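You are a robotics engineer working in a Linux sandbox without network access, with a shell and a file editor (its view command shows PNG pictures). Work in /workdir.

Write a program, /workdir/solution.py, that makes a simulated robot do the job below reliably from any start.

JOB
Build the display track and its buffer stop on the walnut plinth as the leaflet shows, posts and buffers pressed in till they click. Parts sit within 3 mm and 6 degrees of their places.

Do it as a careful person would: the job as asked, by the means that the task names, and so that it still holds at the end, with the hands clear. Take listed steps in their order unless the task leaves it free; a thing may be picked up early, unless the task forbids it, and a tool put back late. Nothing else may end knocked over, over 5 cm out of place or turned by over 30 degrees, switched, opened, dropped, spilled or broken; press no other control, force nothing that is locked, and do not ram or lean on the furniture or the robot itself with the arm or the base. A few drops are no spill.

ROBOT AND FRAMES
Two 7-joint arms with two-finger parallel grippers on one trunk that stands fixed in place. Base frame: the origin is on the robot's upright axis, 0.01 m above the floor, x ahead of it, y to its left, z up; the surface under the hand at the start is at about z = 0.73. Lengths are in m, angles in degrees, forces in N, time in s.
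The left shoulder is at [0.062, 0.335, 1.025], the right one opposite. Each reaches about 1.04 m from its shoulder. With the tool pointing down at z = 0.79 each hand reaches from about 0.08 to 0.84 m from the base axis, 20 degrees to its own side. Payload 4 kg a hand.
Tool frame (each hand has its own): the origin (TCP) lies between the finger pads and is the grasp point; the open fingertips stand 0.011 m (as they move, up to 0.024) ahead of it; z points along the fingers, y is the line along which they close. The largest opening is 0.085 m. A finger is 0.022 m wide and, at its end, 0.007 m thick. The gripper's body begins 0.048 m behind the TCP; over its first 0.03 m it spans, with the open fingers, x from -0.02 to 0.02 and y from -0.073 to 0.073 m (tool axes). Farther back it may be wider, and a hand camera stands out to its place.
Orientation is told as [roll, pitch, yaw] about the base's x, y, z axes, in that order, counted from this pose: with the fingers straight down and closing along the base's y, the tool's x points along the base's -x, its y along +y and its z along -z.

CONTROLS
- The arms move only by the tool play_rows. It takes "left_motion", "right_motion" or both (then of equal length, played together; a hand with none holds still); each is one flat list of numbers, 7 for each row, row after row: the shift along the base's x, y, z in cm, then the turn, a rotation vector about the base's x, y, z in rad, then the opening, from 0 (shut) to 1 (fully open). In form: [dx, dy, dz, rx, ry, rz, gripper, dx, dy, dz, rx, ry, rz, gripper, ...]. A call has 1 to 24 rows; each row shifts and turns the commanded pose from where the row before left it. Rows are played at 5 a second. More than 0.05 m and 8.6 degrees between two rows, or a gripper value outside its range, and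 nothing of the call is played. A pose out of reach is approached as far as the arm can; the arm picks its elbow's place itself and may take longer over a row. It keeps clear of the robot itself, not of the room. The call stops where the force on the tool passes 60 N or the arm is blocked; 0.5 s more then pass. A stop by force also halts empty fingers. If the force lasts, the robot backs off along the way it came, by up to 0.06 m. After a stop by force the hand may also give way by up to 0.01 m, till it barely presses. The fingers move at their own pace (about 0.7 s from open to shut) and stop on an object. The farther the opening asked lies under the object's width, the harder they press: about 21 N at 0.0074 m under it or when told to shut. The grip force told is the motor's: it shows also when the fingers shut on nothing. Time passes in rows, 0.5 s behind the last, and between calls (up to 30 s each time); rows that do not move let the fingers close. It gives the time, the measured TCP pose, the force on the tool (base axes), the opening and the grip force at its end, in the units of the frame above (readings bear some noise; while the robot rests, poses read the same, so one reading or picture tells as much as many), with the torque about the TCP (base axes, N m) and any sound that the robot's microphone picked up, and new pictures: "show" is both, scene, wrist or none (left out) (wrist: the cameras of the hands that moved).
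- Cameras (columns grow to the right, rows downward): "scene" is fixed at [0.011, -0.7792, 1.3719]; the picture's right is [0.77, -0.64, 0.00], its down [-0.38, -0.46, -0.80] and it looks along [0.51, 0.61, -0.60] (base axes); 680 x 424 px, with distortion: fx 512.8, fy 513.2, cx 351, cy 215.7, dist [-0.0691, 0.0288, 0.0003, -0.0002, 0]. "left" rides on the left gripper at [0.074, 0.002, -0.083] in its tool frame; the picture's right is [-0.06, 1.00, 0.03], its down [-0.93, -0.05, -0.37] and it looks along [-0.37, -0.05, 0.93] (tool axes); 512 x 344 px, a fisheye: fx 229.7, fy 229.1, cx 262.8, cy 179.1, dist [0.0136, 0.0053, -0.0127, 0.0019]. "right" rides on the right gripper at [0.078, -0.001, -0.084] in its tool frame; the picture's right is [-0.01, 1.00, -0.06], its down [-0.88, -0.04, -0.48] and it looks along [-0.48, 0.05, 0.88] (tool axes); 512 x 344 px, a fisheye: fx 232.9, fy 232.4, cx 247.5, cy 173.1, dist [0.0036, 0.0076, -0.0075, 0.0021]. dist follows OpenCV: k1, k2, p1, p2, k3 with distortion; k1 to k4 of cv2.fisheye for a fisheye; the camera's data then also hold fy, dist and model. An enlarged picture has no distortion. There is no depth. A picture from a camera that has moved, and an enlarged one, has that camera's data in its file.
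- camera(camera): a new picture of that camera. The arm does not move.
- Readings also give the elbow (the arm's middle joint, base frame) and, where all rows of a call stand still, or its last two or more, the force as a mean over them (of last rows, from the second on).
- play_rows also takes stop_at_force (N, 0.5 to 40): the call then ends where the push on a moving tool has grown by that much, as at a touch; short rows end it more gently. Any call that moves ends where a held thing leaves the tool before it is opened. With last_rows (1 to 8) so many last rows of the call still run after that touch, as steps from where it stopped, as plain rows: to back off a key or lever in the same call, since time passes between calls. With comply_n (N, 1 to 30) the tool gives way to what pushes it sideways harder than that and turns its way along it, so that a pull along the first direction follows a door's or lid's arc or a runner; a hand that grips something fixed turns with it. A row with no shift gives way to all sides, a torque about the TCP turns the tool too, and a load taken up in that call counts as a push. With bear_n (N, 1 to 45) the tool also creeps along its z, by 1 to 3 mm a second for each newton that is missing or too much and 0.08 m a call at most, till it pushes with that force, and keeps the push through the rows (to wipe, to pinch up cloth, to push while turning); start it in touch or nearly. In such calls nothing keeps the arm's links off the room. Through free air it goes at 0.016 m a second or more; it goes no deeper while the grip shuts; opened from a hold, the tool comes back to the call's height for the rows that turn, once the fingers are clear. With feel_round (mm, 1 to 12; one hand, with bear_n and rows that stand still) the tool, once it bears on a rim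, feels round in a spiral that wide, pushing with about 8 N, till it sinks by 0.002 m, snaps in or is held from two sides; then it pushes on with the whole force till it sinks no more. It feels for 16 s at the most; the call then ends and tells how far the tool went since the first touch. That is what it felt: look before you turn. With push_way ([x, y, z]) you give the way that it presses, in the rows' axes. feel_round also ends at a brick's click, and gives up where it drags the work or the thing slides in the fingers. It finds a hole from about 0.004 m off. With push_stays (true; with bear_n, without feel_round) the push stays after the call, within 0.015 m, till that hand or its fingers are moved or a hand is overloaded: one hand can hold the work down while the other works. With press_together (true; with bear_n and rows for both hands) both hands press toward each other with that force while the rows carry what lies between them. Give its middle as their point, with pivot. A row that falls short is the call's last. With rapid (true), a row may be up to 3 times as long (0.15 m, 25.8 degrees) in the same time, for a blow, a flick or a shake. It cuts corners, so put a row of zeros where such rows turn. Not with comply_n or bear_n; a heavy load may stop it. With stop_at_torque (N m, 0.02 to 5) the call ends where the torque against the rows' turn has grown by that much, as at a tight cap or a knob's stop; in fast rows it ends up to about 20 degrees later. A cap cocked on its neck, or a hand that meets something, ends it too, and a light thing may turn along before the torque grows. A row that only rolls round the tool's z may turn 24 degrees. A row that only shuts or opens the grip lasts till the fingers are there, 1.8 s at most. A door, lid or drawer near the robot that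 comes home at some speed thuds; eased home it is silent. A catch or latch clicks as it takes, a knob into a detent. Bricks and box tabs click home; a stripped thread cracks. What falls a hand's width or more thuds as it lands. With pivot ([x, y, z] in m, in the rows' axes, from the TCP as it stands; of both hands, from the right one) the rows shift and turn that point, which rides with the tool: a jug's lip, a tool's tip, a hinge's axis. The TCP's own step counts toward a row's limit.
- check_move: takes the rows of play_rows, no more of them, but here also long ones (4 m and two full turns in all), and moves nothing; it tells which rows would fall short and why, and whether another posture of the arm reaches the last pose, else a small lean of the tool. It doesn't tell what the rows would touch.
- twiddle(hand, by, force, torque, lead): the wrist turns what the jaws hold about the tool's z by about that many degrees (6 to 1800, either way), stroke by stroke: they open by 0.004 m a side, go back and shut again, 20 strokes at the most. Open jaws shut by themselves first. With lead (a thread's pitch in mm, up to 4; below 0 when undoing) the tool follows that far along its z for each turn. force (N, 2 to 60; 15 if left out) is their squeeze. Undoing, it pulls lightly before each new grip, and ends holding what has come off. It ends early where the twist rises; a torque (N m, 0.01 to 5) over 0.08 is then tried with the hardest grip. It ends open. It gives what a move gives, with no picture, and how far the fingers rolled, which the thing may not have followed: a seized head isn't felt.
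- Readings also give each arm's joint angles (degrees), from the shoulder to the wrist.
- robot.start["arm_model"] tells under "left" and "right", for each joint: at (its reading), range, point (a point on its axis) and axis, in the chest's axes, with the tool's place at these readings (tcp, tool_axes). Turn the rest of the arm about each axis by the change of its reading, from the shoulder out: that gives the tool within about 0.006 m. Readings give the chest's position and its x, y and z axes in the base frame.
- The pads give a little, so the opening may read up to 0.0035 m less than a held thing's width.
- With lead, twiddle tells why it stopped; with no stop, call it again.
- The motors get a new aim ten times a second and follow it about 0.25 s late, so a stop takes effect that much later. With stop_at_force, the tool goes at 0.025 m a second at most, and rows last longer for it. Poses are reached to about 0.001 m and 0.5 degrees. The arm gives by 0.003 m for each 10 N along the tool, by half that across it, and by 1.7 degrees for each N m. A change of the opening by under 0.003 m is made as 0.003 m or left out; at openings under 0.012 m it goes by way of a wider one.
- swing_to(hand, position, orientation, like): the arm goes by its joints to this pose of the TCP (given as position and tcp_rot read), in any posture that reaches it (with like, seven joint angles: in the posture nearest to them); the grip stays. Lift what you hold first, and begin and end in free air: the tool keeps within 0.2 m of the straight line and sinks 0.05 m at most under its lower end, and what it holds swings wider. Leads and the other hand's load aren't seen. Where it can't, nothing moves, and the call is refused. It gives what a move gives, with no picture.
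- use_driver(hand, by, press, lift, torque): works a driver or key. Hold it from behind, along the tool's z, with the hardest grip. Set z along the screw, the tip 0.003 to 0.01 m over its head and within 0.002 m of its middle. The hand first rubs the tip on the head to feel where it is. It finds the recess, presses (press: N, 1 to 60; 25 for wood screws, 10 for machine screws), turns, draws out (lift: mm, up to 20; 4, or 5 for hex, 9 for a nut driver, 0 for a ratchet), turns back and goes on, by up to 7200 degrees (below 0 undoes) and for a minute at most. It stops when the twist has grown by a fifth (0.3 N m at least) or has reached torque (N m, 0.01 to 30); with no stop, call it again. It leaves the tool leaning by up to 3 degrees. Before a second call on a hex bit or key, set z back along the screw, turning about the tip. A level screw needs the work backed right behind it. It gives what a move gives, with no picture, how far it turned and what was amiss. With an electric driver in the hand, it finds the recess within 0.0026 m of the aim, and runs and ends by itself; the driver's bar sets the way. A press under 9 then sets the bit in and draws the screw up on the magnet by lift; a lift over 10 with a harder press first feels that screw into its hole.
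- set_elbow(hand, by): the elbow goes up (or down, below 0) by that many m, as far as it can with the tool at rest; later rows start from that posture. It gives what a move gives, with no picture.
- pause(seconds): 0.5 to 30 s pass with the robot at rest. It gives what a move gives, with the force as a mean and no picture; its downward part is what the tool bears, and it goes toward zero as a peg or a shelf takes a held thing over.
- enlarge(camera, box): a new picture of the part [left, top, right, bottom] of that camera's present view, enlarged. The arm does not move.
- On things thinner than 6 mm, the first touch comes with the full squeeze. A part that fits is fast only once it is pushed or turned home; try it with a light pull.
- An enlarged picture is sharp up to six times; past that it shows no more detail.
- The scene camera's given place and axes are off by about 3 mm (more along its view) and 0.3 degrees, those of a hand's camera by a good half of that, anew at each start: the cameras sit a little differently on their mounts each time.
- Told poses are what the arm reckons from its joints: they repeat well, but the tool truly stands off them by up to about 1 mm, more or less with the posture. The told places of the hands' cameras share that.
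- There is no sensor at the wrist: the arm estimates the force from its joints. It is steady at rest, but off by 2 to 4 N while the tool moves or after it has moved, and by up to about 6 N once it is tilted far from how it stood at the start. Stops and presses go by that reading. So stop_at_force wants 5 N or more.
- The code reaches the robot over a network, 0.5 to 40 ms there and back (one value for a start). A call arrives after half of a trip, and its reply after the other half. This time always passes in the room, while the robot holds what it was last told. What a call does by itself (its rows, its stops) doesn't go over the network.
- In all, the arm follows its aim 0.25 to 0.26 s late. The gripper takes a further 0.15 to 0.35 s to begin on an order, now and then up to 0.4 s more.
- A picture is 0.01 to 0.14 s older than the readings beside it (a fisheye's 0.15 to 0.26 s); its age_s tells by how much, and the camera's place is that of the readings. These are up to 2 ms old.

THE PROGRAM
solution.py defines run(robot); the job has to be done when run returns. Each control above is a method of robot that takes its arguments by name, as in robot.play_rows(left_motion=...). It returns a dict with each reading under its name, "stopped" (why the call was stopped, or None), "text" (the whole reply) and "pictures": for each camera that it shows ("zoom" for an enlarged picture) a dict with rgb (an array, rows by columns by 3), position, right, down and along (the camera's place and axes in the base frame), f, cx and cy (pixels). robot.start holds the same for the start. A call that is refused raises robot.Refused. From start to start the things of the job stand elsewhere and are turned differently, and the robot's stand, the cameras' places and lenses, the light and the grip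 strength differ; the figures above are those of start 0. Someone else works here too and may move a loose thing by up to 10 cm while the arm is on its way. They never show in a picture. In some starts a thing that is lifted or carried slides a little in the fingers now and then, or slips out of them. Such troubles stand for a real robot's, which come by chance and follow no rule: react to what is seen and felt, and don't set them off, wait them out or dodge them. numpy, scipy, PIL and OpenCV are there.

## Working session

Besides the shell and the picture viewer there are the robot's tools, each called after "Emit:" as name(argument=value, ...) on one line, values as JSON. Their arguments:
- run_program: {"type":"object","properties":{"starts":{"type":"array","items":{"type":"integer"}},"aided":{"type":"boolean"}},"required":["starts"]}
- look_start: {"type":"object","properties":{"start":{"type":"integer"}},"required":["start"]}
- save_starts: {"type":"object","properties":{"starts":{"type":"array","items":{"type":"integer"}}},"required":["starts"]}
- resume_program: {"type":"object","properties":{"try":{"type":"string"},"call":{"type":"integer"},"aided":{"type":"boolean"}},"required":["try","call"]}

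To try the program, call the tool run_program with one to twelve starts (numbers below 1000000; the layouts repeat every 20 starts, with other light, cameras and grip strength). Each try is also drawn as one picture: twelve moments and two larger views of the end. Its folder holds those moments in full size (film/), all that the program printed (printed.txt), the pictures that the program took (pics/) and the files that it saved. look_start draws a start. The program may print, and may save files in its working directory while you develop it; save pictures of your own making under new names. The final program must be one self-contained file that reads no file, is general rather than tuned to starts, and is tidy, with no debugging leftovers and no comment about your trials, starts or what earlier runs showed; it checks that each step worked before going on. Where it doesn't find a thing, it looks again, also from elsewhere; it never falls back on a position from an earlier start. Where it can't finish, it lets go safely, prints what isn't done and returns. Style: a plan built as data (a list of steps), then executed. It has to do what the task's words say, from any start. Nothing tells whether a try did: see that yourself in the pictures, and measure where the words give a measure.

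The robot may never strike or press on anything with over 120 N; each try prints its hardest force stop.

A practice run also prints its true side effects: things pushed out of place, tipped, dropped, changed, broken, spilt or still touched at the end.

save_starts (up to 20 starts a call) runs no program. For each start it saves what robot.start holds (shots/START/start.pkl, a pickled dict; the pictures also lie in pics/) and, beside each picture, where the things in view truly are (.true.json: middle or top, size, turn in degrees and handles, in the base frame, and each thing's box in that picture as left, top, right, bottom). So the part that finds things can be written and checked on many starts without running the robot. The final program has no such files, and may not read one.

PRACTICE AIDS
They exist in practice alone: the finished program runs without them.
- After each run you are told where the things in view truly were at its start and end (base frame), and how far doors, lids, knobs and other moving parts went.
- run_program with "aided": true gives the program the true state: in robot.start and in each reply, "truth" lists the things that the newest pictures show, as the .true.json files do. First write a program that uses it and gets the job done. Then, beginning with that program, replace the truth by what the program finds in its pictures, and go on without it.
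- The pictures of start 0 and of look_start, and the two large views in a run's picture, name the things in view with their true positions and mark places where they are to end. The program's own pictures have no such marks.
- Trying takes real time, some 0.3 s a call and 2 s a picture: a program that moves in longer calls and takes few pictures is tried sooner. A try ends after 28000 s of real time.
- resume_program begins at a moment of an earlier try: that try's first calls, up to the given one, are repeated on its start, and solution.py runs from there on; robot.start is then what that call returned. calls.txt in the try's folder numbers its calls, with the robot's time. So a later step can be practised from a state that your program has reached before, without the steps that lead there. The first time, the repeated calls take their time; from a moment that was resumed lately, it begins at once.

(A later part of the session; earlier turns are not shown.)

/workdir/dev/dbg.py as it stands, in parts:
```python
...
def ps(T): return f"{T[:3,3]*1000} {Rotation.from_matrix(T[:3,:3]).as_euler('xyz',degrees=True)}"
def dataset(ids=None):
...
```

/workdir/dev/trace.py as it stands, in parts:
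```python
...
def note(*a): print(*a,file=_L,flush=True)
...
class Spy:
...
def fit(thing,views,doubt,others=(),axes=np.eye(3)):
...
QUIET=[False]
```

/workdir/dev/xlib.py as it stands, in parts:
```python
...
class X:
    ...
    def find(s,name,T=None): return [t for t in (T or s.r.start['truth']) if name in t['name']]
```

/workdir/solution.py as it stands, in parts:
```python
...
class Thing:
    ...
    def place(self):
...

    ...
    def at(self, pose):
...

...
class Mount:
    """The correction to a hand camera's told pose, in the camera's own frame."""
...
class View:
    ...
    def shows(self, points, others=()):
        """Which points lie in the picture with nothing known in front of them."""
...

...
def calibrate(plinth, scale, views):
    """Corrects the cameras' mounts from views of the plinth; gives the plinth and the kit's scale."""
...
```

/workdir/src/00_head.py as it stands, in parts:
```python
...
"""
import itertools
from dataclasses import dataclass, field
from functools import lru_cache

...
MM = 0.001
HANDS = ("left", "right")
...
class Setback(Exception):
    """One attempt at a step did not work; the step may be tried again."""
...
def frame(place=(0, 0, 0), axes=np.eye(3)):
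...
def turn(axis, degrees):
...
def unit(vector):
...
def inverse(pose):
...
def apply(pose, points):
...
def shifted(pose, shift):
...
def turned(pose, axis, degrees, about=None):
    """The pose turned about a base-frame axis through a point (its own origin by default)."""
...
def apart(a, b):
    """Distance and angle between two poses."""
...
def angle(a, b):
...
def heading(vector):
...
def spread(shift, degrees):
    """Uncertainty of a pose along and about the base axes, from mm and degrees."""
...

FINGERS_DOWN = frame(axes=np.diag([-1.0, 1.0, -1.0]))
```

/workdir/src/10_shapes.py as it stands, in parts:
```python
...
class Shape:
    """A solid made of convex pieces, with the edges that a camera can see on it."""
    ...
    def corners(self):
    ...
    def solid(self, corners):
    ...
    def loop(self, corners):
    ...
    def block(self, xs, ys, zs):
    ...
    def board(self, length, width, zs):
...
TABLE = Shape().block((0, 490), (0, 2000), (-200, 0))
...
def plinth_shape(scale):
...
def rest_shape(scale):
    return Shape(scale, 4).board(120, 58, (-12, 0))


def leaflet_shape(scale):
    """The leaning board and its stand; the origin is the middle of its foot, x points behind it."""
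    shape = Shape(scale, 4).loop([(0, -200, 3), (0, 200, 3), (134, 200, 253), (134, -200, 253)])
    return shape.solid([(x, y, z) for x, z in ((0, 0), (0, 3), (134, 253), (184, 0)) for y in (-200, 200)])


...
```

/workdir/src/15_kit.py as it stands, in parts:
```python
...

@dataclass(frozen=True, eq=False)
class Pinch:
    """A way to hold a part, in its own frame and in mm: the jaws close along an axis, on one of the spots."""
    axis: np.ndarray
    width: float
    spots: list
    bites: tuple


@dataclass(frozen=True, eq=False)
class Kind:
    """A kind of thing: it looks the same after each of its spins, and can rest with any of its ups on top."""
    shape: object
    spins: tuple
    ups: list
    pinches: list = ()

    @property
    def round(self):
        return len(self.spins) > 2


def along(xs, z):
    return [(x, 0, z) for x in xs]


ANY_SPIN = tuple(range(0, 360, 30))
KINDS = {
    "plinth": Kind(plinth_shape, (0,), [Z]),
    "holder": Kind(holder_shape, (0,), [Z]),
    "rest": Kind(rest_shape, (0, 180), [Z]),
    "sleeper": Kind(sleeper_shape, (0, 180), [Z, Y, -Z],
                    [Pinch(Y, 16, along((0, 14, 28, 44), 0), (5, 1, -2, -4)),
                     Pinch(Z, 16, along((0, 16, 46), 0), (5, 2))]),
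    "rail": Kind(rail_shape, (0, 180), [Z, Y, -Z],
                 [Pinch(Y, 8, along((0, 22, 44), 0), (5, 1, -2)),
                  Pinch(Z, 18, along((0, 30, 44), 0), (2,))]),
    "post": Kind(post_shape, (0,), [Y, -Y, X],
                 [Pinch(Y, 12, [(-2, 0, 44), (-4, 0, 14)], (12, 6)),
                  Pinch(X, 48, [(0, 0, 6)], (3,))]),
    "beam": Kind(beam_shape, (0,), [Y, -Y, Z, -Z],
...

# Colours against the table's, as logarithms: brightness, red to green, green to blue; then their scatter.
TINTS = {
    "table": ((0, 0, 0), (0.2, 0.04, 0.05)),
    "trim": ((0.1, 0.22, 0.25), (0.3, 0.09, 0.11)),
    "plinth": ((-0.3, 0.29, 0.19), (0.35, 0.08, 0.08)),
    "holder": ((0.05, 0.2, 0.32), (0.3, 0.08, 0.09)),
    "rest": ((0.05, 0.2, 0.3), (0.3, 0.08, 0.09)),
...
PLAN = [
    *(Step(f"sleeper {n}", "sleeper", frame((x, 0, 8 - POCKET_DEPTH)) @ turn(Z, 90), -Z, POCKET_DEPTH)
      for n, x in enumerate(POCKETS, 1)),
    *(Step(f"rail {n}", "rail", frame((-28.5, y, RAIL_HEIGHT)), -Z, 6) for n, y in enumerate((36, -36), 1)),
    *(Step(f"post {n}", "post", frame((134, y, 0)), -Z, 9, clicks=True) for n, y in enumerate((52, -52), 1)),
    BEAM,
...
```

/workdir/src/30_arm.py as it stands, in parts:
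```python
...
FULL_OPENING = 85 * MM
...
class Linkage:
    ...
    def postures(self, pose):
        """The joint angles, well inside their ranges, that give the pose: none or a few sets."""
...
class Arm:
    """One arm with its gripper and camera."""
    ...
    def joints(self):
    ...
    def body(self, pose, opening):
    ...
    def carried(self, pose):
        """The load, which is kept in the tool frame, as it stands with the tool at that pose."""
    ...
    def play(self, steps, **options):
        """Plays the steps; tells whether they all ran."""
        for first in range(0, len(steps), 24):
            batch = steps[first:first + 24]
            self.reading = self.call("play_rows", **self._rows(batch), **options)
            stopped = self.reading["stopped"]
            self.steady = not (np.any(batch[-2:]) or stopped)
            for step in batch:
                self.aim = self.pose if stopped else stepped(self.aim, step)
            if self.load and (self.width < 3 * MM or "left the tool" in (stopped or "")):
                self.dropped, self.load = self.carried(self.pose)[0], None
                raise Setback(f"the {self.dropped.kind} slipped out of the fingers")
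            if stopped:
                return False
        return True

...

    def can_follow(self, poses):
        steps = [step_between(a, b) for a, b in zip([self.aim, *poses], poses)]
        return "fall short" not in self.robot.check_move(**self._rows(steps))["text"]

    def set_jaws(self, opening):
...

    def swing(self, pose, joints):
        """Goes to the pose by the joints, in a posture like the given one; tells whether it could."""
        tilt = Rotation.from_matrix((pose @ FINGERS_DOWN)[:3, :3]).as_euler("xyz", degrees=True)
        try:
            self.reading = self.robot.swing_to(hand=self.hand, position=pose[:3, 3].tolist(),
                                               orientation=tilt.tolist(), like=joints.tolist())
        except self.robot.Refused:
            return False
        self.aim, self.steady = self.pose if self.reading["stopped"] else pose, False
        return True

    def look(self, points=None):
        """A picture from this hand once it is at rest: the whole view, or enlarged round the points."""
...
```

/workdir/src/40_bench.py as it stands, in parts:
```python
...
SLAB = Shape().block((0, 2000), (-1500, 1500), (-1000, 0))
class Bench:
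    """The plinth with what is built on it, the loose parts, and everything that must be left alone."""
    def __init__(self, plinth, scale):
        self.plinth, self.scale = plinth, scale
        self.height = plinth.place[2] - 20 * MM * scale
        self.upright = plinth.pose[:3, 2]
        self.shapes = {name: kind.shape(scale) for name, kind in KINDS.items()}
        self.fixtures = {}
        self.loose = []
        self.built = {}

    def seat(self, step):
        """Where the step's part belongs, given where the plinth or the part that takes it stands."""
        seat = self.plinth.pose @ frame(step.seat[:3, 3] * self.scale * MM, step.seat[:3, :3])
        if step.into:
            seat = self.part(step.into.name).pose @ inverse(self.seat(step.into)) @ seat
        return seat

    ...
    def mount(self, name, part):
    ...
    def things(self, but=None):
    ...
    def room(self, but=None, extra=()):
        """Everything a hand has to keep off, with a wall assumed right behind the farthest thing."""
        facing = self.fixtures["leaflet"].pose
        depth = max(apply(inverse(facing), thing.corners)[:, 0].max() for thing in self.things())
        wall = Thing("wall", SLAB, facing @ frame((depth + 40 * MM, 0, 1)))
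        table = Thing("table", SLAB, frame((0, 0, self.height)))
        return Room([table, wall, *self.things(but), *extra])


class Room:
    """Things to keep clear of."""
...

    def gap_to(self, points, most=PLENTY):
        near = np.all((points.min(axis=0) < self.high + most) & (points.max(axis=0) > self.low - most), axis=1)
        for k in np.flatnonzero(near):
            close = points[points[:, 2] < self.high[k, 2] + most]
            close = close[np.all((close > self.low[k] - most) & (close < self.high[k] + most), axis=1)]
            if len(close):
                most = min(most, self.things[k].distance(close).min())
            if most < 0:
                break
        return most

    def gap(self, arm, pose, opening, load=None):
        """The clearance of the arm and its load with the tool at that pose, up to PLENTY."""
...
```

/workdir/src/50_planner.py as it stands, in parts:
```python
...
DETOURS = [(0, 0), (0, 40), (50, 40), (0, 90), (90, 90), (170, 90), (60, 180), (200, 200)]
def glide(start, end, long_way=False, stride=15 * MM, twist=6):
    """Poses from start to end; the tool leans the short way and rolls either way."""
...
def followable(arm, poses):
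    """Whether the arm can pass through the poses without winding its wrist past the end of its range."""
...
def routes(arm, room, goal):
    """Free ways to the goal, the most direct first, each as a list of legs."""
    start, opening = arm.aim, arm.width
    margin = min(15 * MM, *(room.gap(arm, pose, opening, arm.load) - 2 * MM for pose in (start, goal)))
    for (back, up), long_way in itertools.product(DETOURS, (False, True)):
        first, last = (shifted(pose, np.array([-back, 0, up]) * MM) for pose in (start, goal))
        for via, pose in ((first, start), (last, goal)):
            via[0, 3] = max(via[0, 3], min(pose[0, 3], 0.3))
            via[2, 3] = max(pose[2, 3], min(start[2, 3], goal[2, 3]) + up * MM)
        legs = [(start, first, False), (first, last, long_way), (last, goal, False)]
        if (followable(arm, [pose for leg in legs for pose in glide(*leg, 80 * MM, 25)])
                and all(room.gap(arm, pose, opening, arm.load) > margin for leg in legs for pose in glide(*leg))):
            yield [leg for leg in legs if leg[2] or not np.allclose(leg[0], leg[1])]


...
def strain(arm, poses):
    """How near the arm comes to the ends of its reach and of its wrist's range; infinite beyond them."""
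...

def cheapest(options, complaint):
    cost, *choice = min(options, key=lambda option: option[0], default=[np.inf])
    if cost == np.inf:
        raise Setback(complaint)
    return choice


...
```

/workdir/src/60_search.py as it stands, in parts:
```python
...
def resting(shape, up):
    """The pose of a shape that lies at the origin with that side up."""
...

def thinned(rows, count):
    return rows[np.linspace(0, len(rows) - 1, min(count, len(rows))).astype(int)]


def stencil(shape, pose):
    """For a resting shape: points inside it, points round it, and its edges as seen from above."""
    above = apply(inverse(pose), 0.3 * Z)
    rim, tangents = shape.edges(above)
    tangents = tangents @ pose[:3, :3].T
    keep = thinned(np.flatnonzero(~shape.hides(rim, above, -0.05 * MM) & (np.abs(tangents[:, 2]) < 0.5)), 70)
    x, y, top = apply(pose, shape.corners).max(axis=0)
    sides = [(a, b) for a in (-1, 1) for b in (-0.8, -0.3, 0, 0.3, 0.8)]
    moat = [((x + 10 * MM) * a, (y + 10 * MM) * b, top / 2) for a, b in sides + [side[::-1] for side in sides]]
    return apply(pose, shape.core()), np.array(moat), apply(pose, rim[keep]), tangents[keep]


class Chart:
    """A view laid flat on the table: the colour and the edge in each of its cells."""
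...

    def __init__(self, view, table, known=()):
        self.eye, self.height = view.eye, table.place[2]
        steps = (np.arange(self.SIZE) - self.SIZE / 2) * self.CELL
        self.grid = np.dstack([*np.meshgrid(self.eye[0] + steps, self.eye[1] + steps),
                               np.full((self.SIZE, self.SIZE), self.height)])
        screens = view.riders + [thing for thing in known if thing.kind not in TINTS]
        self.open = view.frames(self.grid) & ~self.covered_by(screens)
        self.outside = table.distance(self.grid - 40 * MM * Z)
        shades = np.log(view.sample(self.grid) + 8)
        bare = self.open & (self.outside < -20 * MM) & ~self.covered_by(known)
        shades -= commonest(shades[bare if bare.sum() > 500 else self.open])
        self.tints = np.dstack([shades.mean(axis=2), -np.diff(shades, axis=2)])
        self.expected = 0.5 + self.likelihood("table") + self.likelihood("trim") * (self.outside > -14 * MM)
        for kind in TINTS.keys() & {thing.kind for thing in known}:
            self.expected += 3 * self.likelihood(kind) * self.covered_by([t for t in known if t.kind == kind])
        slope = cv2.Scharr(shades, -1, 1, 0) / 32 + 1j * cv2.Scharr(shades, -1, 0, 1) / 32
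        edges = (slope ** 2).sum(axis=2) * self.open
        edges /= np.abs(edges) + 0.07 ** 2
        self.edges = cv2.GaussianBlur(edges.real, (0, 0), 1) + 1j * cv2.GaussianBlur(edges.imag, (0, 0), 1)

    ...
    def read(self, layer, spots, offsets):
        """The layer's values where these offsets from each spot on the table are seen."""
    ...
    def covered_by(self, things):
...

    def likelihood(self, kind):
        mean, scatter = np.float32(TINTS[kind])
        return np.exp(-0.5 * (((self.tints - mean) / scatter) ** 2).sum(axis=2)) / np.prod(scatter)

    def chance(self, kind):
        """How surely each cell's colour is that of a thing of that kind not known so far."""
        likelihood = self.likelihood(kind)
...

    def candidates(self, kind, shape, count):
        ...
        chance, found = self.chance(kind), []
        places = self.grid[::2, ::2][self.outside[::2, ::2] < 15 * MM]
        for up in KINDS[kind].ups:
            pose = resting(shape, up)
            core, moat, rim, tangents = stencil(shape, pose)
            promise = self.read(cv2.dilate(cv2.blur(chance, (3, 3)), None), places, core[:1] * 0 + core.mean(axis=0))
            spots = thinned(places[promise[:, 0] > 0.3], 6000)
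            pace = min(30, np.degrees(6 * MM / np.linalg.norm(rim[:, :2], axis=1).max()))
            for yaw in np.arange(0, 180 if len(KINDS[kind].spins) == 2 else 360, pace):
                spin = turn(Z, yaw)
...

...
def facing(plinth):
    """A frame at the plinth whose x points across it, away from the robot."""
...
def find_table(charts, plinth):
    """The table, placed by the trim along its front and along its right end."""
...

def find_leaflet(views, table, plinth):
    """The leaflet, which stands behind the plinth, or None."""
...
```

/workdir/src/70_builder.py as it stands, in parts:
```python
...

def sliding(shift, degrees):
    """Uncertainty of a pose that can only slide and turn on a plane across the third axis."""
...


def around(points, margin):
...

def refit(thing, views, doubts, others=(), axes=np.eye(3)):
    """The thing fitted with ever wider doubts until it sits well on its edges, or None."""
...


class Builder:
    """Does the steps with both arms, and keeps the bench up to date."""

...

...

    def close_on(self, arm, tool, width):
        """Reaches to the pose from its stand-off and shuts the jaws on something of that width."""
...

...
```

View /tmp/m.png

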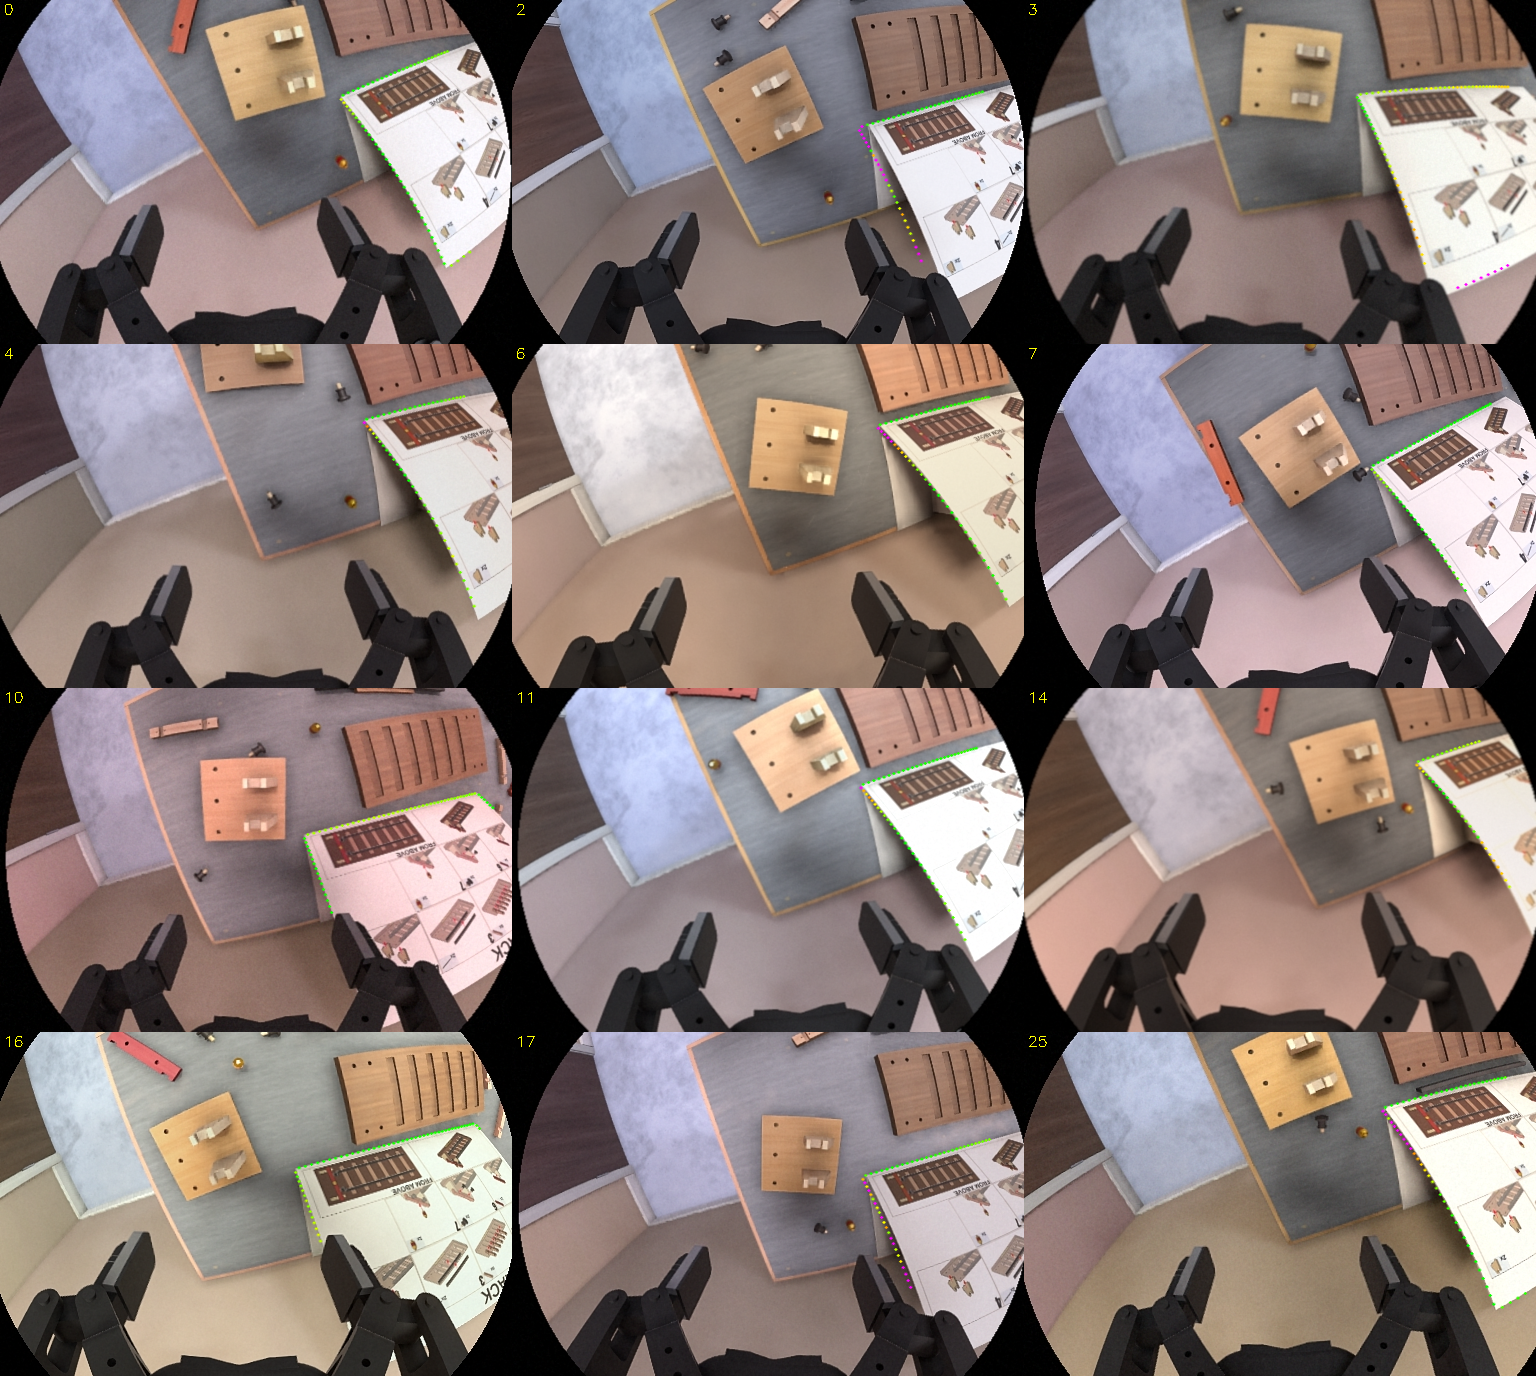

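```bash
cd /workdir && python3 - <<'E'
s=open('src/60_search.py').read()
# chart: known things are explained on demand
s=s.replace('''    def __init__(self, view, table, known=()):
        self.eye, self.height = view.eye, table.place[2]
''','''    def __init__(self, view, table, known=()):
        self.eye, self.height = view.eye, table.place[2]
        self.likelihood = lru_cache(maxsize=None)(self._likelihood)
''')
a=s.index('        self.expected = 0.5'); b=s.index('        slope = cv2')
s=s[:a]+s[b:]
s=s.replace('def likelihood(self','def _likelihood(self')
a=s.index('    def chance('); b=s.index('        for up in KINDS')
s=s[:a]+'''    def chance(self, kind, known):
        """How surely each cell's colour is that of a thing of that kind, other than the known ones."""
        total = 0.5 + self.likelihood(kind) + self.likelihood("table") + self.likelihood("trim") * (self.outside > -14 * MM)
        for other in TINTS.keys() & {thing.kind for thing in known}:
            total += 3 * self.likelihood(other) * self.covered_by([thing for thing in known if thing.kind == other])
        return np.pad((self.open * self.likelihood(kind) / total)[1:-1, 1:-1], 1)

    def candidates(self, kind, shape, count, known=(), reach=0.3):
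        """The likeliest things of that kind lying flat on the table, each with its merit."""
        chance, found = self.chance(kind, known), []
        places = self.grid[::2, ::2][self.outside[::2, ::2] < 15 * MM]
        places = places[np.linalg.norm((places - self.eye)[:, :2], axis=1) < reach]
'''+s[b:]
s=s.replace('''            promise = self.read(cv2.dilate(cv2.blur(chance, (3, 3)), None), places, core[:1] * 0 + core.mean(axis=0))
            spots = thinned(places[promise[:, 0] > 0.3], 6000)
''','''            breadth = max(3, int(0.7 * np.ptp(core[:, :2], axis=0).min() / self.CELL))
            promise = self.read(cv2.dilate(cv2.blur(chance, (breadth, breadth)), None), places, core.mean(axis=0)[None])
            spots = thinned(places[promise[:, 0] > 0.3], 6000 // (1 + breadth // 20))
''')
a=s.index('def find_leaflet')
s=s[:a]+'''def best_fit(options):
    return max(options, key=lambda option: option[1], default=(None, 0))


def find_plinth(views, rough_table):
    """The plinth and the kit's scale, from views of both hands."""
    options = []
    for view in views:
        chart = Chart(view, rough_table)
        for scale in (0.94, 1, 1.06):
            for (_, guess), spin in itertools.product(chart.candidates("plinth", plinth_shape(scale), 1, reach=0.6), (0, 180)):
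                plinth, score = fit(guess.at(turned(guess.pose, Z, spin)), [view], spread(6, np.array([0.5, 0.5, 2])))
                options.append(((plinth.pose, scale, view.eye), score * view.shows(plinth.corners).mean() ** 0.25))
    if not options:
        raise Setback("the plinth was not found")
    (pose, seeming, eye), _ = best_fit(options)
    plinth, score = best_fit(
        fit(Thing("plinth", plinth_shape(scale), shifted(pose, (pose[:3, 3] - eye) * (scale / seeming - 1))),
            views, spread(2, 0.5)) for scale in np.arange(0.88, 1.13, 0.01))
    if score < 0.45:
        raise Setback("the plinth was not found")
    note("plinth", score, [round(o[1], 2) for o in options])
    return plinth, plinth.shape.size / MM


def find_leaflet(views, table, known):
    """The leaflet, which stands along the back of the table, behind the first of the known things."""
    def fitted(scale, pose, doubt):
        return fit(Thing("leaflet", leaflet_shape(scale), pose), views, doubt, known, table.pose[:3, :3])

    foot = TABLE.corners[:, 0].max() - leaflet_shape(1).corners[:, 0].max()
    middle = apply(inverse(table.pose), known[0].place)[1]
    leaflet, _ = best_fit(fitted(scale, table.pose @ frame((foot, middle + aside * MM, 0)), sliding(14, 1))
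                          for scale, aside in itertools.product((0.96, 1, 1.04), range(-90, 91, 30)))
    leaflet, score = best_fit(fitted(scale, leaflet.pose, sliding(6, 0.5)) for scale in np.arange(0.92, 1.09, 0.01))
    if score < 0.45:
        raise Setback("the leaflet was not found")
    note("leaflet", score, leaflet.shape.size, ps(inverse(table.pose) @ leaflet.pose))
    return leaflet


def draped(thing, eye, room):
    """The thing slid along the line of sight and tilted until it lies as low as the things under it allow."""
    ray, middle = (eye - thing.middle) / (eye - thing.middle)[2], thing.middle
    skin = apply(thing.pose, thing.shape.skin(4 * MM))
    lengthwise = np.linalg.svd((skin - middle) * (1, 1, 0), full_matrices=False)[2][0]
    tilts = [(pitch, roll) for pitch in (0, -4, 4, -9, 9, -16, 16, -25, 25) for roll in (0, -20, 20)]
    options = [(lift + 0.15 * (abs(pitch) + abs(roll)), lift, pitch, roll)
               for lift in range(-12, 90, 2) for pitch, roll in tilts]
    for _, lift, pitch, roll in sorted(options):
        tilt = turned(turned(frame(), lengthwise, roll, middle), np.cross(Z, lengthwise), pitch, middle)
        move = shifted(tilt, lift * MM * ray)
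        if room.gap_to(apply(move, skin), 0, -2 * MM) >= -2 * MM:
            return thing.at(shifted(move, MM * ray) @ thing.pose)
    return thing


def identify(guess, view, bench):
    """The guess in whichever of its look-alike poses fits the view best, and its score."""
    kind, known, room = KINDS[guess.kind], bench.things(), bench.room()
    ray = (view.eye - guess.middle) / (view.eye - guess.middle)[2]
    nearest = max(kind.ups, key=lambda up: guess.pose[2, :3] @ up)
    yaw = heading((guess.pose @ inverse(resting(guess.shape, nearest)))[:3, 0])
    options = []
    for up in kind.ups:
        turns = kind.turns[:1] if kind.round and abs(up[2]) == 1 else kind.turns
        for spin in turns:
            flat = guess.at(frame(bench.height * Z) @ turn(Z, yaw + spin) @ resting(guess.shape, up))
            flat.pose = shifted(flat.pose, guess.middle - flat.middle + (flat.middle - guess.middle)[2] * ray)
            sunk = -Room(known).gap_to(apply(flat.pose, flat.shape.skin(4 * MM)), 0, -7 * MM)
            if sunk < 7 * MM:
                options.append(fit(flat, [view], kind.doubt(0.7, 1), known, turn(Z, yaw)[:3, :3]))
            if sunk > 2 * MM:
                options.append(fit(draped(flat, view.eye, room), [view], kind.doubt(3, 7), known, turn(Z, yaw)[:3, :3]))
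    thing, _ = best_fit(options)
    return fit(thing, [view], spread(1, 2), known)


'''
open('src/60_search.py','w').write(s)

s=open('src/15_kit.py').read()
a=s.index('@dataclass(frozen=True, eq=False)\nclass Kind'); b=s.index('# Colours')
s=s[:a]+'''@dataclass(frozen=True, eq=False)
class Kind:
    """A kind of thing, that many mm long. It can rest with any of its ups on top.

    It is the same after each of its spins about its own z, and looks much the same from above after its turns.
    """
    shape: object
    length: float
    ups: list
    spins: tuple
    turns: tuple
    pinches: list = ()

    @property
    def round(self):
        return self.spins is ANY

    def doubt(self, rise, tilt):
        """How uncertain a first sighting is, along the thing, across it and upward."""
        swing = min(12, 500 / self.length)
        return spread(np.array([3 + self.length / 40, 3.5, rise]), np.array([tilt, min(tilt, swing), swing]))


def along(xs, z):
    return [(x, 0, z) for x in xs]


NONE, HALF, QUARTER, ANY = (tuple(range(0, 360, step)) for step in (360, 180, 90, 30))
KINDS = {
    "plinth": Kind(plinth_shape, 340, [Z], NONE, HALF),
    "holder": Kind(holder_shape, 130, [Z], NONE, QUARTER),
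    "post": Kind(post_shape, 75, [Y, -Y, X], NONE, ANY,
                 [Pinch(Y, 12, [(-2, 0, 44), (-4, 0, 14)], (12, 6)),
                  Pinch(X, 48, [(0, 0, 6)], (3,))]),
    "beam": Kind(beam_shape, 132, [Y, -Y, Z, -Z], NONE, HALF,
                 [Pinch(Y, 14, along((0, -14, 14, -28, 28), 0), (8, 4, 0)),
                  Pinch(Z, 22, along((0, -22, 22, -36, 36), 0), (4.5, 2, -1))]),
    "sleeper": Kind(sleeper_shape, 112, [Z, Y, -Y, -Z], HALF, NONE,
                    [Pinch(Y, 16, along((0, 14, 28, 44), 0), (5, 1, -2, -4)),
                     Pinch(Z, 16, along((0, 16, 46), 0), (5, 2))]),
    "rest": Kind(rest_shape, 120, [Z], HALF, NONE),
    "rail": Kind(rail_shape, 264, [Z, Y, -Y, -Z], HALF, NONE,
                 [Pinch(Y, 8, along((0, 22, 44), 0), (5, 1, -2)),
                  Pinch(Z, 18, along((0, 30, 44), 0), (2,))]),
    "lantern": Kind(lantern_shape, 37, [Z, X], ANY, ANY,
                    [Pinch(Y, 14, [(0, 0, 12), (0, 0, 17)], (9, 4.5, 0, -4)),
                     Pinch(Z, 37, along((0, 6), 9.5), (4.5, 2))]),
    "buffer": Kind(buffer_shape, 26, [unit(X + 0.2 * Z), -Z], ANY, ANY,
                   [Pinch(Y, 20, [(0, 0, 20), (0, 0, 21.5)], (6.5, 4.5)),
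                    Pinch(Z, 26.5, along((0, 6), 4.25), (6, 3))]),
}

'''+s[b:]
s=s.replace('''# Colours against''','''# Where the kit's own stands keep parts, in mm.
SLOTS = {
    "post": ("holder", [frame((-28, y, 0)) @ turn(Z, spin) for y in (-28, 28) for spin in (180, 0)]),
    "rail": ("rest", [frame((0, y, 3)) for y in (-19, 19)]),
}

# Colours against''')
open('src/15_kit.py','w').write(s)

s=open('src/70_builder.py').read()
a=s.index('def sliding'); b=s.index('def refit')
mv=s[a:b]; s=s[:a]+s[b:]
a=s.index('class Builder'); b=s.index('    def close_on')
s=s[:a]+'''class Builder(Scout):
    """Does the steps with both arms."""

    @property
    def clicks(self):
        return sum(arm.clicks for arm in self.arms)

'''+s[b:]
open('src/70_builder.py','w').write(s)
s=open('src/00_head.py').read()
s=s.replace('FINGERS_DOWN =',mv+'''def thinned(rows, count):
    return np.asarray(rows)[np.linspace(0, len(rows) - 1, min(count, len(rows))).astype(int)]


FINGERS_DOWN =''').replace('import itertools\n','import itertools\nfrom collections import Counter\n')
open('src/00_head.py','w').write(s)
s=open('src/60_search.py').read()
a=s.index('def thinned'); b=s.index('def stencil'); s=s[:a]+s[b:]
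s=s.replace('180 if len(KINDS[kind].spins) == 2 else 360','360 if KINDS[kind].turns is ANY else 180')
s=s.replace('''        for up in KINDS[kind].ups:
            pose = resting''','''        for up in KINDS[kind].ups[:3 if KINDS[kind].turns is ANY else 2 + (kind == "beam")]:
            pose = resting''')
open('src/60_search.py','w').write(s)

s=open('src/40_bench.py').read()
s=s.replace('''        self.fixtures = {}
''','''        self.table = None
        self.fixtures = {}
''')
s=s.replace('''    def seat(self, step):
        """Where the step's part belongs, given where the plinth or the part that takes it stands."""
        seat = self.plinth.pose @ frame(step.seat[:3, 3] * self.scale * MM, step.seat[:3, :3])
''','''    def sized(self, drawn):
        return frame(drawn[:3, 3] * self.scale * MM, drawn[:3, :3])

    def add(self, thing):
        if KINDS[thing.kind].pinches:
            self.loose.append(thing)
        else:
            self.fixtures[thing.kind] = thing

    def missing(self):
        """How many things of each kind are not accounted for."""
        return Counter([step.kind for step in PLAN] + ["holder", "rest"]) - Counter(t.kind for t in self.things())

    def slots(self, kind):
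        """Things of that kind as they would stand in their stand."""
        stand, poses = SLOTS.get(kind, (None, []))
        return [Thing(kind, self.shapes[kind], self.fixtures[stand].pose @ self.sized(pose))
                for pose in poses if stand in self.fixtures]

    def seat(self, step):
        """Where the step's part belongs, given where the plinth or the part that takes it stands."""
        seat = self.plinth.pose @ self.sized(step.seat)
''')
a=s.index('        """Everything a hand has to keep off'); b=s.index('        return Room([table')
s=s[:a]+'''        """Everything a hand has to keep off, with a wall right behind the table."""
        wall = Thing("wall", SLAB, self.table.pose @ frame((TABLE.corners[:, 0].max() + 20 * MM, 0.5, 1)))
        table = Thing("table", SLAB, frame((0, 0, self.height)))
'''+s[b:]
s=s.replace('def gap_to(self, points, most=PLENTY):\n','def gap_to(self, points, most=PLENTY, least=0):\n        """The points\' clearance; it is exact only between least and most."""\n').replace('if most < 0:','if most < least:')
s=s.replace('''        near = np.all((points.min(axis=0) < self.high + most) & (points.max(axis=0) > self.low - most), axis=1)''','''        near = np.all((points.min(axis=0) < self.high + most) & (points.max(axis=0) > self.low - most), axis=1)''')
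open('src/40_bench.py','w').write(s)

s=open('src/10_shapes.py').read()
s=s.replace('''    return Shape(scale, 4).board(120, 58, (-12, 0))
''','''    shape = Shape(scale, 4).block((-60, 60), (-29, 29), (-12, -6))
    for near, far in ((-29, -22.5), (-15.5, 15.5), (22.5, 29)):
        shape.block((-60, 60), (near, far), (-12, 0)).loop([(-60, near, 0), (60, near, 0), (60, far, 0), (-60, far, 0)])
    return shape.loop([(-60, -29, -12), (60, -29, -12), (60, 29, -12), (-60, 29, -12)])
''')
s=s.replace('''    shape = Shape(scale, 4).loop([(0, -200, 3), (0, 200, 3), (134, 200, 253), (134, -200, 253)])
    return shape.solid([(x, y, z) for x, z in ((0, 0), (0, 3), (134, 253), (184, 0)) for y in (-200, 200)])''','''    shape = Shape(scale, 4).line((0, -200, 3), (0, 200, 3))
    for y in (-200, 200):
        shape.line((0, y, 3), (134, y, 253))
    return shape.solid([(x, y, z) for x, z in ((0, 0), (0, 3), (142, 268), (184, 0)) for y in (-200, 200)])''')
open('src/10_shapes.py','w').write(s)

s=open('src/50_planner.py').read()
s=s.replace('''def cheapest(''','''def plan_vantage(arms, room, target, offset):
    """An arm and a tool pose from which its camera sees the target, from about that offset."""
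    options = []
    for arm, pull, yaw in itertools.product(arms, (0, 0.06, 0.12, 0.2), range(0, 360, 30)):
        eye = target + offset + pull * unit((np.array([0.35, 0.3 * arm.side, 0]) - target - offset) * (1, 1, 0))
        tool = turn(Z, yaw) @ FINGERS_DOWN
        sight = tool[:3, :3] @ (Z - 0.15 * X)
        tool = turned(tool, np.cross(sight, target - eye), angle(sight, target - eye))
        tool = shifted(tool, eye - apply(tool, arm.camera[:3, 3]))
        cost = 300 * pull + strain(arm, [tool]) + 0.05 * apart(arm.pose, tool)[1] + 20 * apart(arm.pose, tool)[0]
        if cost < min([np.inf] + [option[0] for option in options]) and room.gap(arm, tool, FULL_OPENING) > 15 * MM:
            options.append((cost, arm, tool))
    return cheapest(options, "no hand can look there")


def cheapest(''')
s=s.replace('''        if (followable(arm, [pose for leg in legs for pose in glide(*leg, 80 * MM, 25)])
                and all(room.gap(arm, pose, opening, arm.load) > margin for leg in legs for pose in glide(*leg))):
            yield [leg for leg in legs if leg[2] or not np.allclose(leg[0], leg[1])]
''','''        legs = [leg for leg in legs if leg[2] or not np.allclose(leg[0], leg[1])]
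        if (followable(arm, [pose for leg in legs for pose in glide(*leg, 80 * MM, 25)]) == easy
                and all(room.gap(arm, pose, opening, arm.load) > margin for leg in legs for pose in glide(*leg))):
            yield [pose for leg in legs for pose in (leg[0], *glide(*leg, 34 * MM, 7.5))][1:] or [goal]
''').replace('for (back, up), long_way in itertools.product(DETOURS, (False, True)):','for easy, (back, up), long_way in itertools.product((True, False), DETOURS, (False, True)):').replace('''"""Free ways to the goal, the most direct first, each as a list of legs."""''','''"""Free ways to the goal as lists of poses: first those well within the joints' ranges, the direct ones first."""''')
open('src/50_planner.py','w').write(s)
s=open('src/30_arm.py').read()
s=s.replace('''    def can_follow(self, poses):
''','''    def can_follow(self, poses):
        poses = thinned(poses, 24)
''')
s=s.replace('''            if stopped:
                return False
''','''            distance, degrees = apart(self.pose, self.aim)
            if stopped or distance > 15 * MM or degrees > 6:
                self.aim = self.pose
                return False
''')
open('src/30_arm.py','w').write(s)
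E
cat > src/65_scout.py <<'E'
# --------------------------------------------------------------------------
# Moving about and finding things
# --------------------------------------------------------------------------

ROUGH_TABLE = Thing("table", Shape().block((300, 760), (-400, 400), (-200, 0)), frame((0, 0, 0.735)))
OVERVIEWS = [(0.38, 0.22, 15), (0.42, 0.16, 25), (0.34, 0.3, 5)]
SIGHT_LINES = np.array([(0.03, 0, 0.33), (-0.1, 0.1, 0.27), (-0.1, -0.1, 0.27), (0.1, 0.05, 0.25), (-0.16, 0, 0.22)])


class Scout:
    """Moves both arms through free air, and keeps the bench up to date with what their cameras find."""

    def __init__(self, robot):
        self.arms = [Arm(robot, hand) for hand in HANDS]
        self.bench = None

    def other(self, arm):
        return self.arms[arm is self.arms[0]]

    def follow_route(self, arm, goal):
        other = self.other(arm)
        room = self.bench.room(extra=other.body(other.pose, other.width) + other.carried(other.pose))
        arm.aim = shifted(arm.aim, arm.pose[:3, 3] - arm.aim[:3, 3])
        poses = next(filter(arm.can_follow, itertools.islice(routes(arm, room, goal), 12)), None)
        return poses is not None and arm.move(*poses) and np.all(np.less(apart(arm.pose, goal), (5 * MM, 2.5)))

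    def travel(self, arm, goal):
        """Brings the tool to the goal; where no route does, the arm takes a new posture high up first."""
        if self.follow_route(arm, goal):
            return
        high = (0.38, 0.3 * arm.side, self.bench.height + 0.3)
        for axes in (arm.aim[:3, :3], FINGERS_DOWN[:3, :3], (turn(Z, 120 * arm.side) @ FINGERS_DOWN)[:3, :3]):
            if self.follow_route(arm, frame(high, axes)):
                fresh = frame(high) @ turn(Z, 150 * arm.side) @ FINGERS_DOWN
                if arm.swing(fresh) and self.follow_route(arm, goal):
                    return
                break
        raise Setback(f"the {arm.hand} hand has no free way")

    def park(self, arm):
        goal = frame((0.32, 0.5 * arm.side, self.bench.height + 0.24)) @ turn(Z, 90 * arm.side) @ FINGERS_DOWN
        if apart(arm.pose, goal)[0] > 20 * MM:
            self.travel(arm, goal)

    def look_at(self, target, offset):
        arm, tool = plan_vantage(self.arms, self.bench.room(), target, offset)
        self.park(self.other(arm))
        self.travel(arm, tool)
        arm.set_jaws(FULL_OPENING)
        return arm, arm.look()

    def lay_out(self, plinth, scale, views):
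        bench = Bench(plinth, scale)
        rough = ROUGH_TABLE.at(frame(bench.height * Z))
        bench.table = find_table([Chart(view, rough, [plinth]) for view in views], plinth)
        bench.fixtures["leaflet"] = find_leaflet(views, bench.table, [plinth])
        self.bench = bench

    def get_bearings(self, x, y, lean):
        """Finds the plinth, the table and the leaflet, and sets both cameras true on the plinth."""
        for arm in self.arms:
            arm.swing(frame((x, y * arm.side, 1.06)) @ turn(Y, -lean) @ FINGERS_DOWN)
        views, close_ups = [arm.look() for arm in self.arms], []
        self.lay_out(*find_plinth(views, ROUGH_TABLE), views)
        centre = facing(self.bench.plinth)
        for arm in self.arms:
            self.park(self.other(arm))
            half = apply(centre, np.array([(x, y * arm.side, 0) for x in (-0.08, 0.08) for y in (-0.05, 0.18)]))
            for x, y, z, roll, pitch, yaw in CALIBRATION_POSES:
                self.travel(arm, centre @ frame((x, y * arm.side, z)) @ turn(X, roll * arm.side) @ turn(Y, pitch)
                            @ turn(Z, yaw * arm.side) @ FINGERS_DOWN)
                close_ups.append(arm.look(half))
        self.lay_out(*calibrate(self.bench.plinth, self.bench.scale, close_ups), views)
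        return views

    def scan(self, target, offset):
        """Looks at a place and notes the missing things that are there."""
        bench = self.bench
        arm, view = self.look_at(target, offset)
        chart = Chart(view, bench.table, bench.things())
        for kind in filter(bench.missing().get, KINDS):
            for slot in bench.slots(kind):
                self.examine(arm, view, slot, True)
            if bench.missing()[kind] and (kind != "post" or "holder" in bench.fixtures):
                for merit, guess in chart.candidates(kind, bench.shapes[kind], bench.missing()[kind] + 2, bench.things()):
                    if merit > 0.08:
                        self.examine(arm, view, guess, False, merit)
        return view

    def examine(self, arm, view, guess, slotted, merit=0):
        bench = self.bench
        core = apply(guess.pose, guess.shape.core())
        alike = [thing for thing in bench.things() if thing.kind in (guess.kind, "leaflet")]
        if not bench.missing()[guess.kind] or view.shows(core, alike).mean() < 0.7 or angle(view.eye - guess.middle, Z) > 50:
            return
        close_up = arm.look(around(guess.corners, 15 * MM))
        thing, score = fit(guess, [close_up], KINDS[guess.kind].doubt(1, 1), bench.things(), guess.pose[:3, :3]) if slotted else identify(guess, close_up, bench)
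        ok = judge(self, guess, slotted, merit, view, close_up, thing, score)
        if ok:
            bench.add(thing)

    def search(self, done, hint=None, rounds=len(SIGHT_LINES)):
        """Looks near the hint first and then all over the work place, from several sides, until done."""
        table = self.bench.table.pose
        middle = apply(inverse(table), self.bench.plinth.place)[1]
        spots = [apply(table, np.array([x, middle + y, 0])) for y in (-0.31, 0.33, 0) for x in (0.13, 0.35)]
        looks = [(spot, line) for line in SIGHT_LINES[:rounds] for spot in spots]
        if hint is not None:
            looks[:0] = [(hint, line) for line in SIGHT_LINES[:3]]
        views = []
        for target, line in looks:
            if done():
                break
            with suppress(Setback):
                views.append(self.scan(target, table[:3, :3] @ line))
        return views

    def survey(self):
        for overview in OVERVIEWS:
            with suppress(Setback):
                views = self.get_bearings(*overview)
                views += self.search(lambda: not self.bench.missing(), rounds=2)
                self.bench.fixtures["leaflet"] = find_leaflet(views, self.bench.table, [self.bench.plinth])
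                return
        raise Setback("the plinth was not found")


E
python3 - <<'E'
s=open('src/65_scout.py').read()
s=s.replace('SIGHT_LINES =','''CALIBRATION_POSES = [(0, 0.09, 0.08, 0, -20, 20), (-0.02, 0.07, 0.09, -25, 0, 100),
                     (-0.02, 0.09, 0.09, 15, 0, 100), (-0.04, 0.07, 0.11, 0, -10, 170)]
SIGHT_LINES =''')
open('src/65_scout.py','w').write(s)
s=open('src/00_head.py').read()
s=s.replace('from dataclasses','from contextlib import suppress\nfrom dataclasses')
open('src/00_head.py','w').write(s)
s=open('src/30_arm.py').read()
s=s.replace('''    def swing(self, pose, joints):
        """Goes to the pose by the joints, in a posture like the given one; tells whether it could."""
''','''    def swing(self, pose):
        """Goes to the pose by the joints, into a posture with the elbow up and out; tells whether it could."""
        like = {"like": joints.tolist() for joints in self.linkage.postures(pose)[:1]}
''').replace('like=joints.tolist())','**like)')
open('src/30_arm.py','w').write(s)
E
cat > dev/e5.py <<'E'
NAMES={'sleeper':'oak sleeper','rail':'black rail','post':'buffer stop post','beam':'red stop beam','lantern':'brass stop lantern','buffer':'black buffer','holder':'buffer parts holder','rest':'grooved rail holder'}
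LOG=[]; ALL={}
def pack(v): return (v.picture,v.mount.offset,v.riders[0].pose)
def judge(B,guess,slotted,merit,view,close,thing,score):
    for t in B.arms[0].robot.truth: ALL[(t['name'],tuple(t['centre']))]=t
    tr=[t for t in ALL.values() if t['name']==NAMES[guess.kind]]
    t=min(tr,key=lambda t:np.linalg.norm(t['centre']-guess.middle),default=None)
    d0,d=(np.linalg.norm(t['centre']-x.middle)*1000 if t else 999 for x in(guess,thing))
    note(f'J {guess.kind} slot{int(slotted)} merit {merit:.2f} score {score:.2f} d0 {d0:.0f} d {d:.1f} up {thing.pose[2,:3]}')
    LOG.append(dict(kind=guess.kind,pose=guess.pose,slotted=slotted,merit=merit,view=pack(view),close=pack(close),known=[(x.kind,x.pose,x.shape.size*1000) for x in B.bench.things()],table=B.bench.table.pose,truth=t))
    return score>.58 and d<4
class suppress:
    def __init__(s,*a): pass
    def __enter__(s): pass
    def __exit__(s,t,e,tb):
        if t is Setback: note('suppressed',e); return True
def run(robot):
    robot=Spy(robot); QUIET[0]=True; B=Builder(robot); t0=time.time()
    for t in robot.truth: ALL[(t['name'],tuple(t['centre']))]=t
    try: B.survey(); b=B.bench; note('DONE',dict(b.missing()),b.scale,ps(b.plinth.pose),ps(inverse(b.table.pose)@b.plinth.pose),[(t['centre'],t['size'][0]/.34,t['yaw']) for t in ALL.values() if 'plinth' in t['name']],time.time()-t0,time.process_time())
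    except Exception: note(traceback.format_exc())
    pickle.dump(LOG,open('seen.pkl','wb'))
E
cat src/*.py dev/trace.py dev/e5.py > solution.py
cat > /tmp/a.py <<'E'
exec(open('dev/dbg.py').read()); note=print
for i,V,b in dataset([0,4,10,11]):
    t0=time.time(); vs=[V[t] for t in ['left_first','right_first']]
    for v in vs: v.mount=Mount()
    try: p,s=find_plinth(vs,ROUGH_TABLE); print(i,ps(inverse(b.plinth.pose)@p.pose),s,b.scale,time.time()-t0)
    except Setback as e: print(i,e)
E
time python3 - < /tmp/a.py
```

```text
plinth 0.6913952869522783 [np.float64(0.4), np.float64(0.38), np.float64(0.46), np.float64(0.47), np.float64(0.52), np.float64(0.4), np.float64(0.33), np.float64(0.31), np.float64(0.27), np.float64(0.27), np.float64(0.51), np.float64(0.72)]
0 [ 0.79 -1.56  0.28] [-0.09  0.13  0.26] 1.06 1.0578952035396616 2.7046196460723877
plinth 0.6406739898100137 [np.float64(0.4), np.float64(0.41), np.float64(0.45), np.float64(0.52), np.float64(0.43), np.float64(0.58), np.float64(0.29), np.float64(0.33), np.float64(0.36), np.float64(0.29), np.float64(0.36), np.float64(0.6)]
4 [ 1.55  0.74 -2.18] [-0.36 -0.02  0.  ] 1.02 1.006212803401172 2.1390421390533447
plinth 0.5817318515559117 [np.float64(0.31), np.float64(0.27), np.float64(0.58), np.float64(0.38), np.float64(0.47), np.float64(0.35), np.float64(0.36), np.float64(0.29), np.float64(0.61), np.float64(0.52), np.float64(0.47), np.float64(0.43)]
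10 [1.56 2.94 3.48] [-0.15  0.48 -0.5 ] 0.9500000000000001 0.9605256460315099 2.3326237201690674
plinth 0.7008691331563304 [np.float64(0.42), np.float64(0.45), np.float64(0.45), np.float64(0.39), np.float64(0.58), np.float64(0.71), np.float64(0.25), np.float64(0.26), np.float64(0.3), np.float64(0.31), np.float64(0.49), np.float64(0.38)]
11 [ 1.21  1.18 -0.37] [0.01 0.15 0.06] 1.08 1.0746696343930953 2.780813455581665
real	0m10.961s
user	0m14.896s
sys	0m0.239s
```

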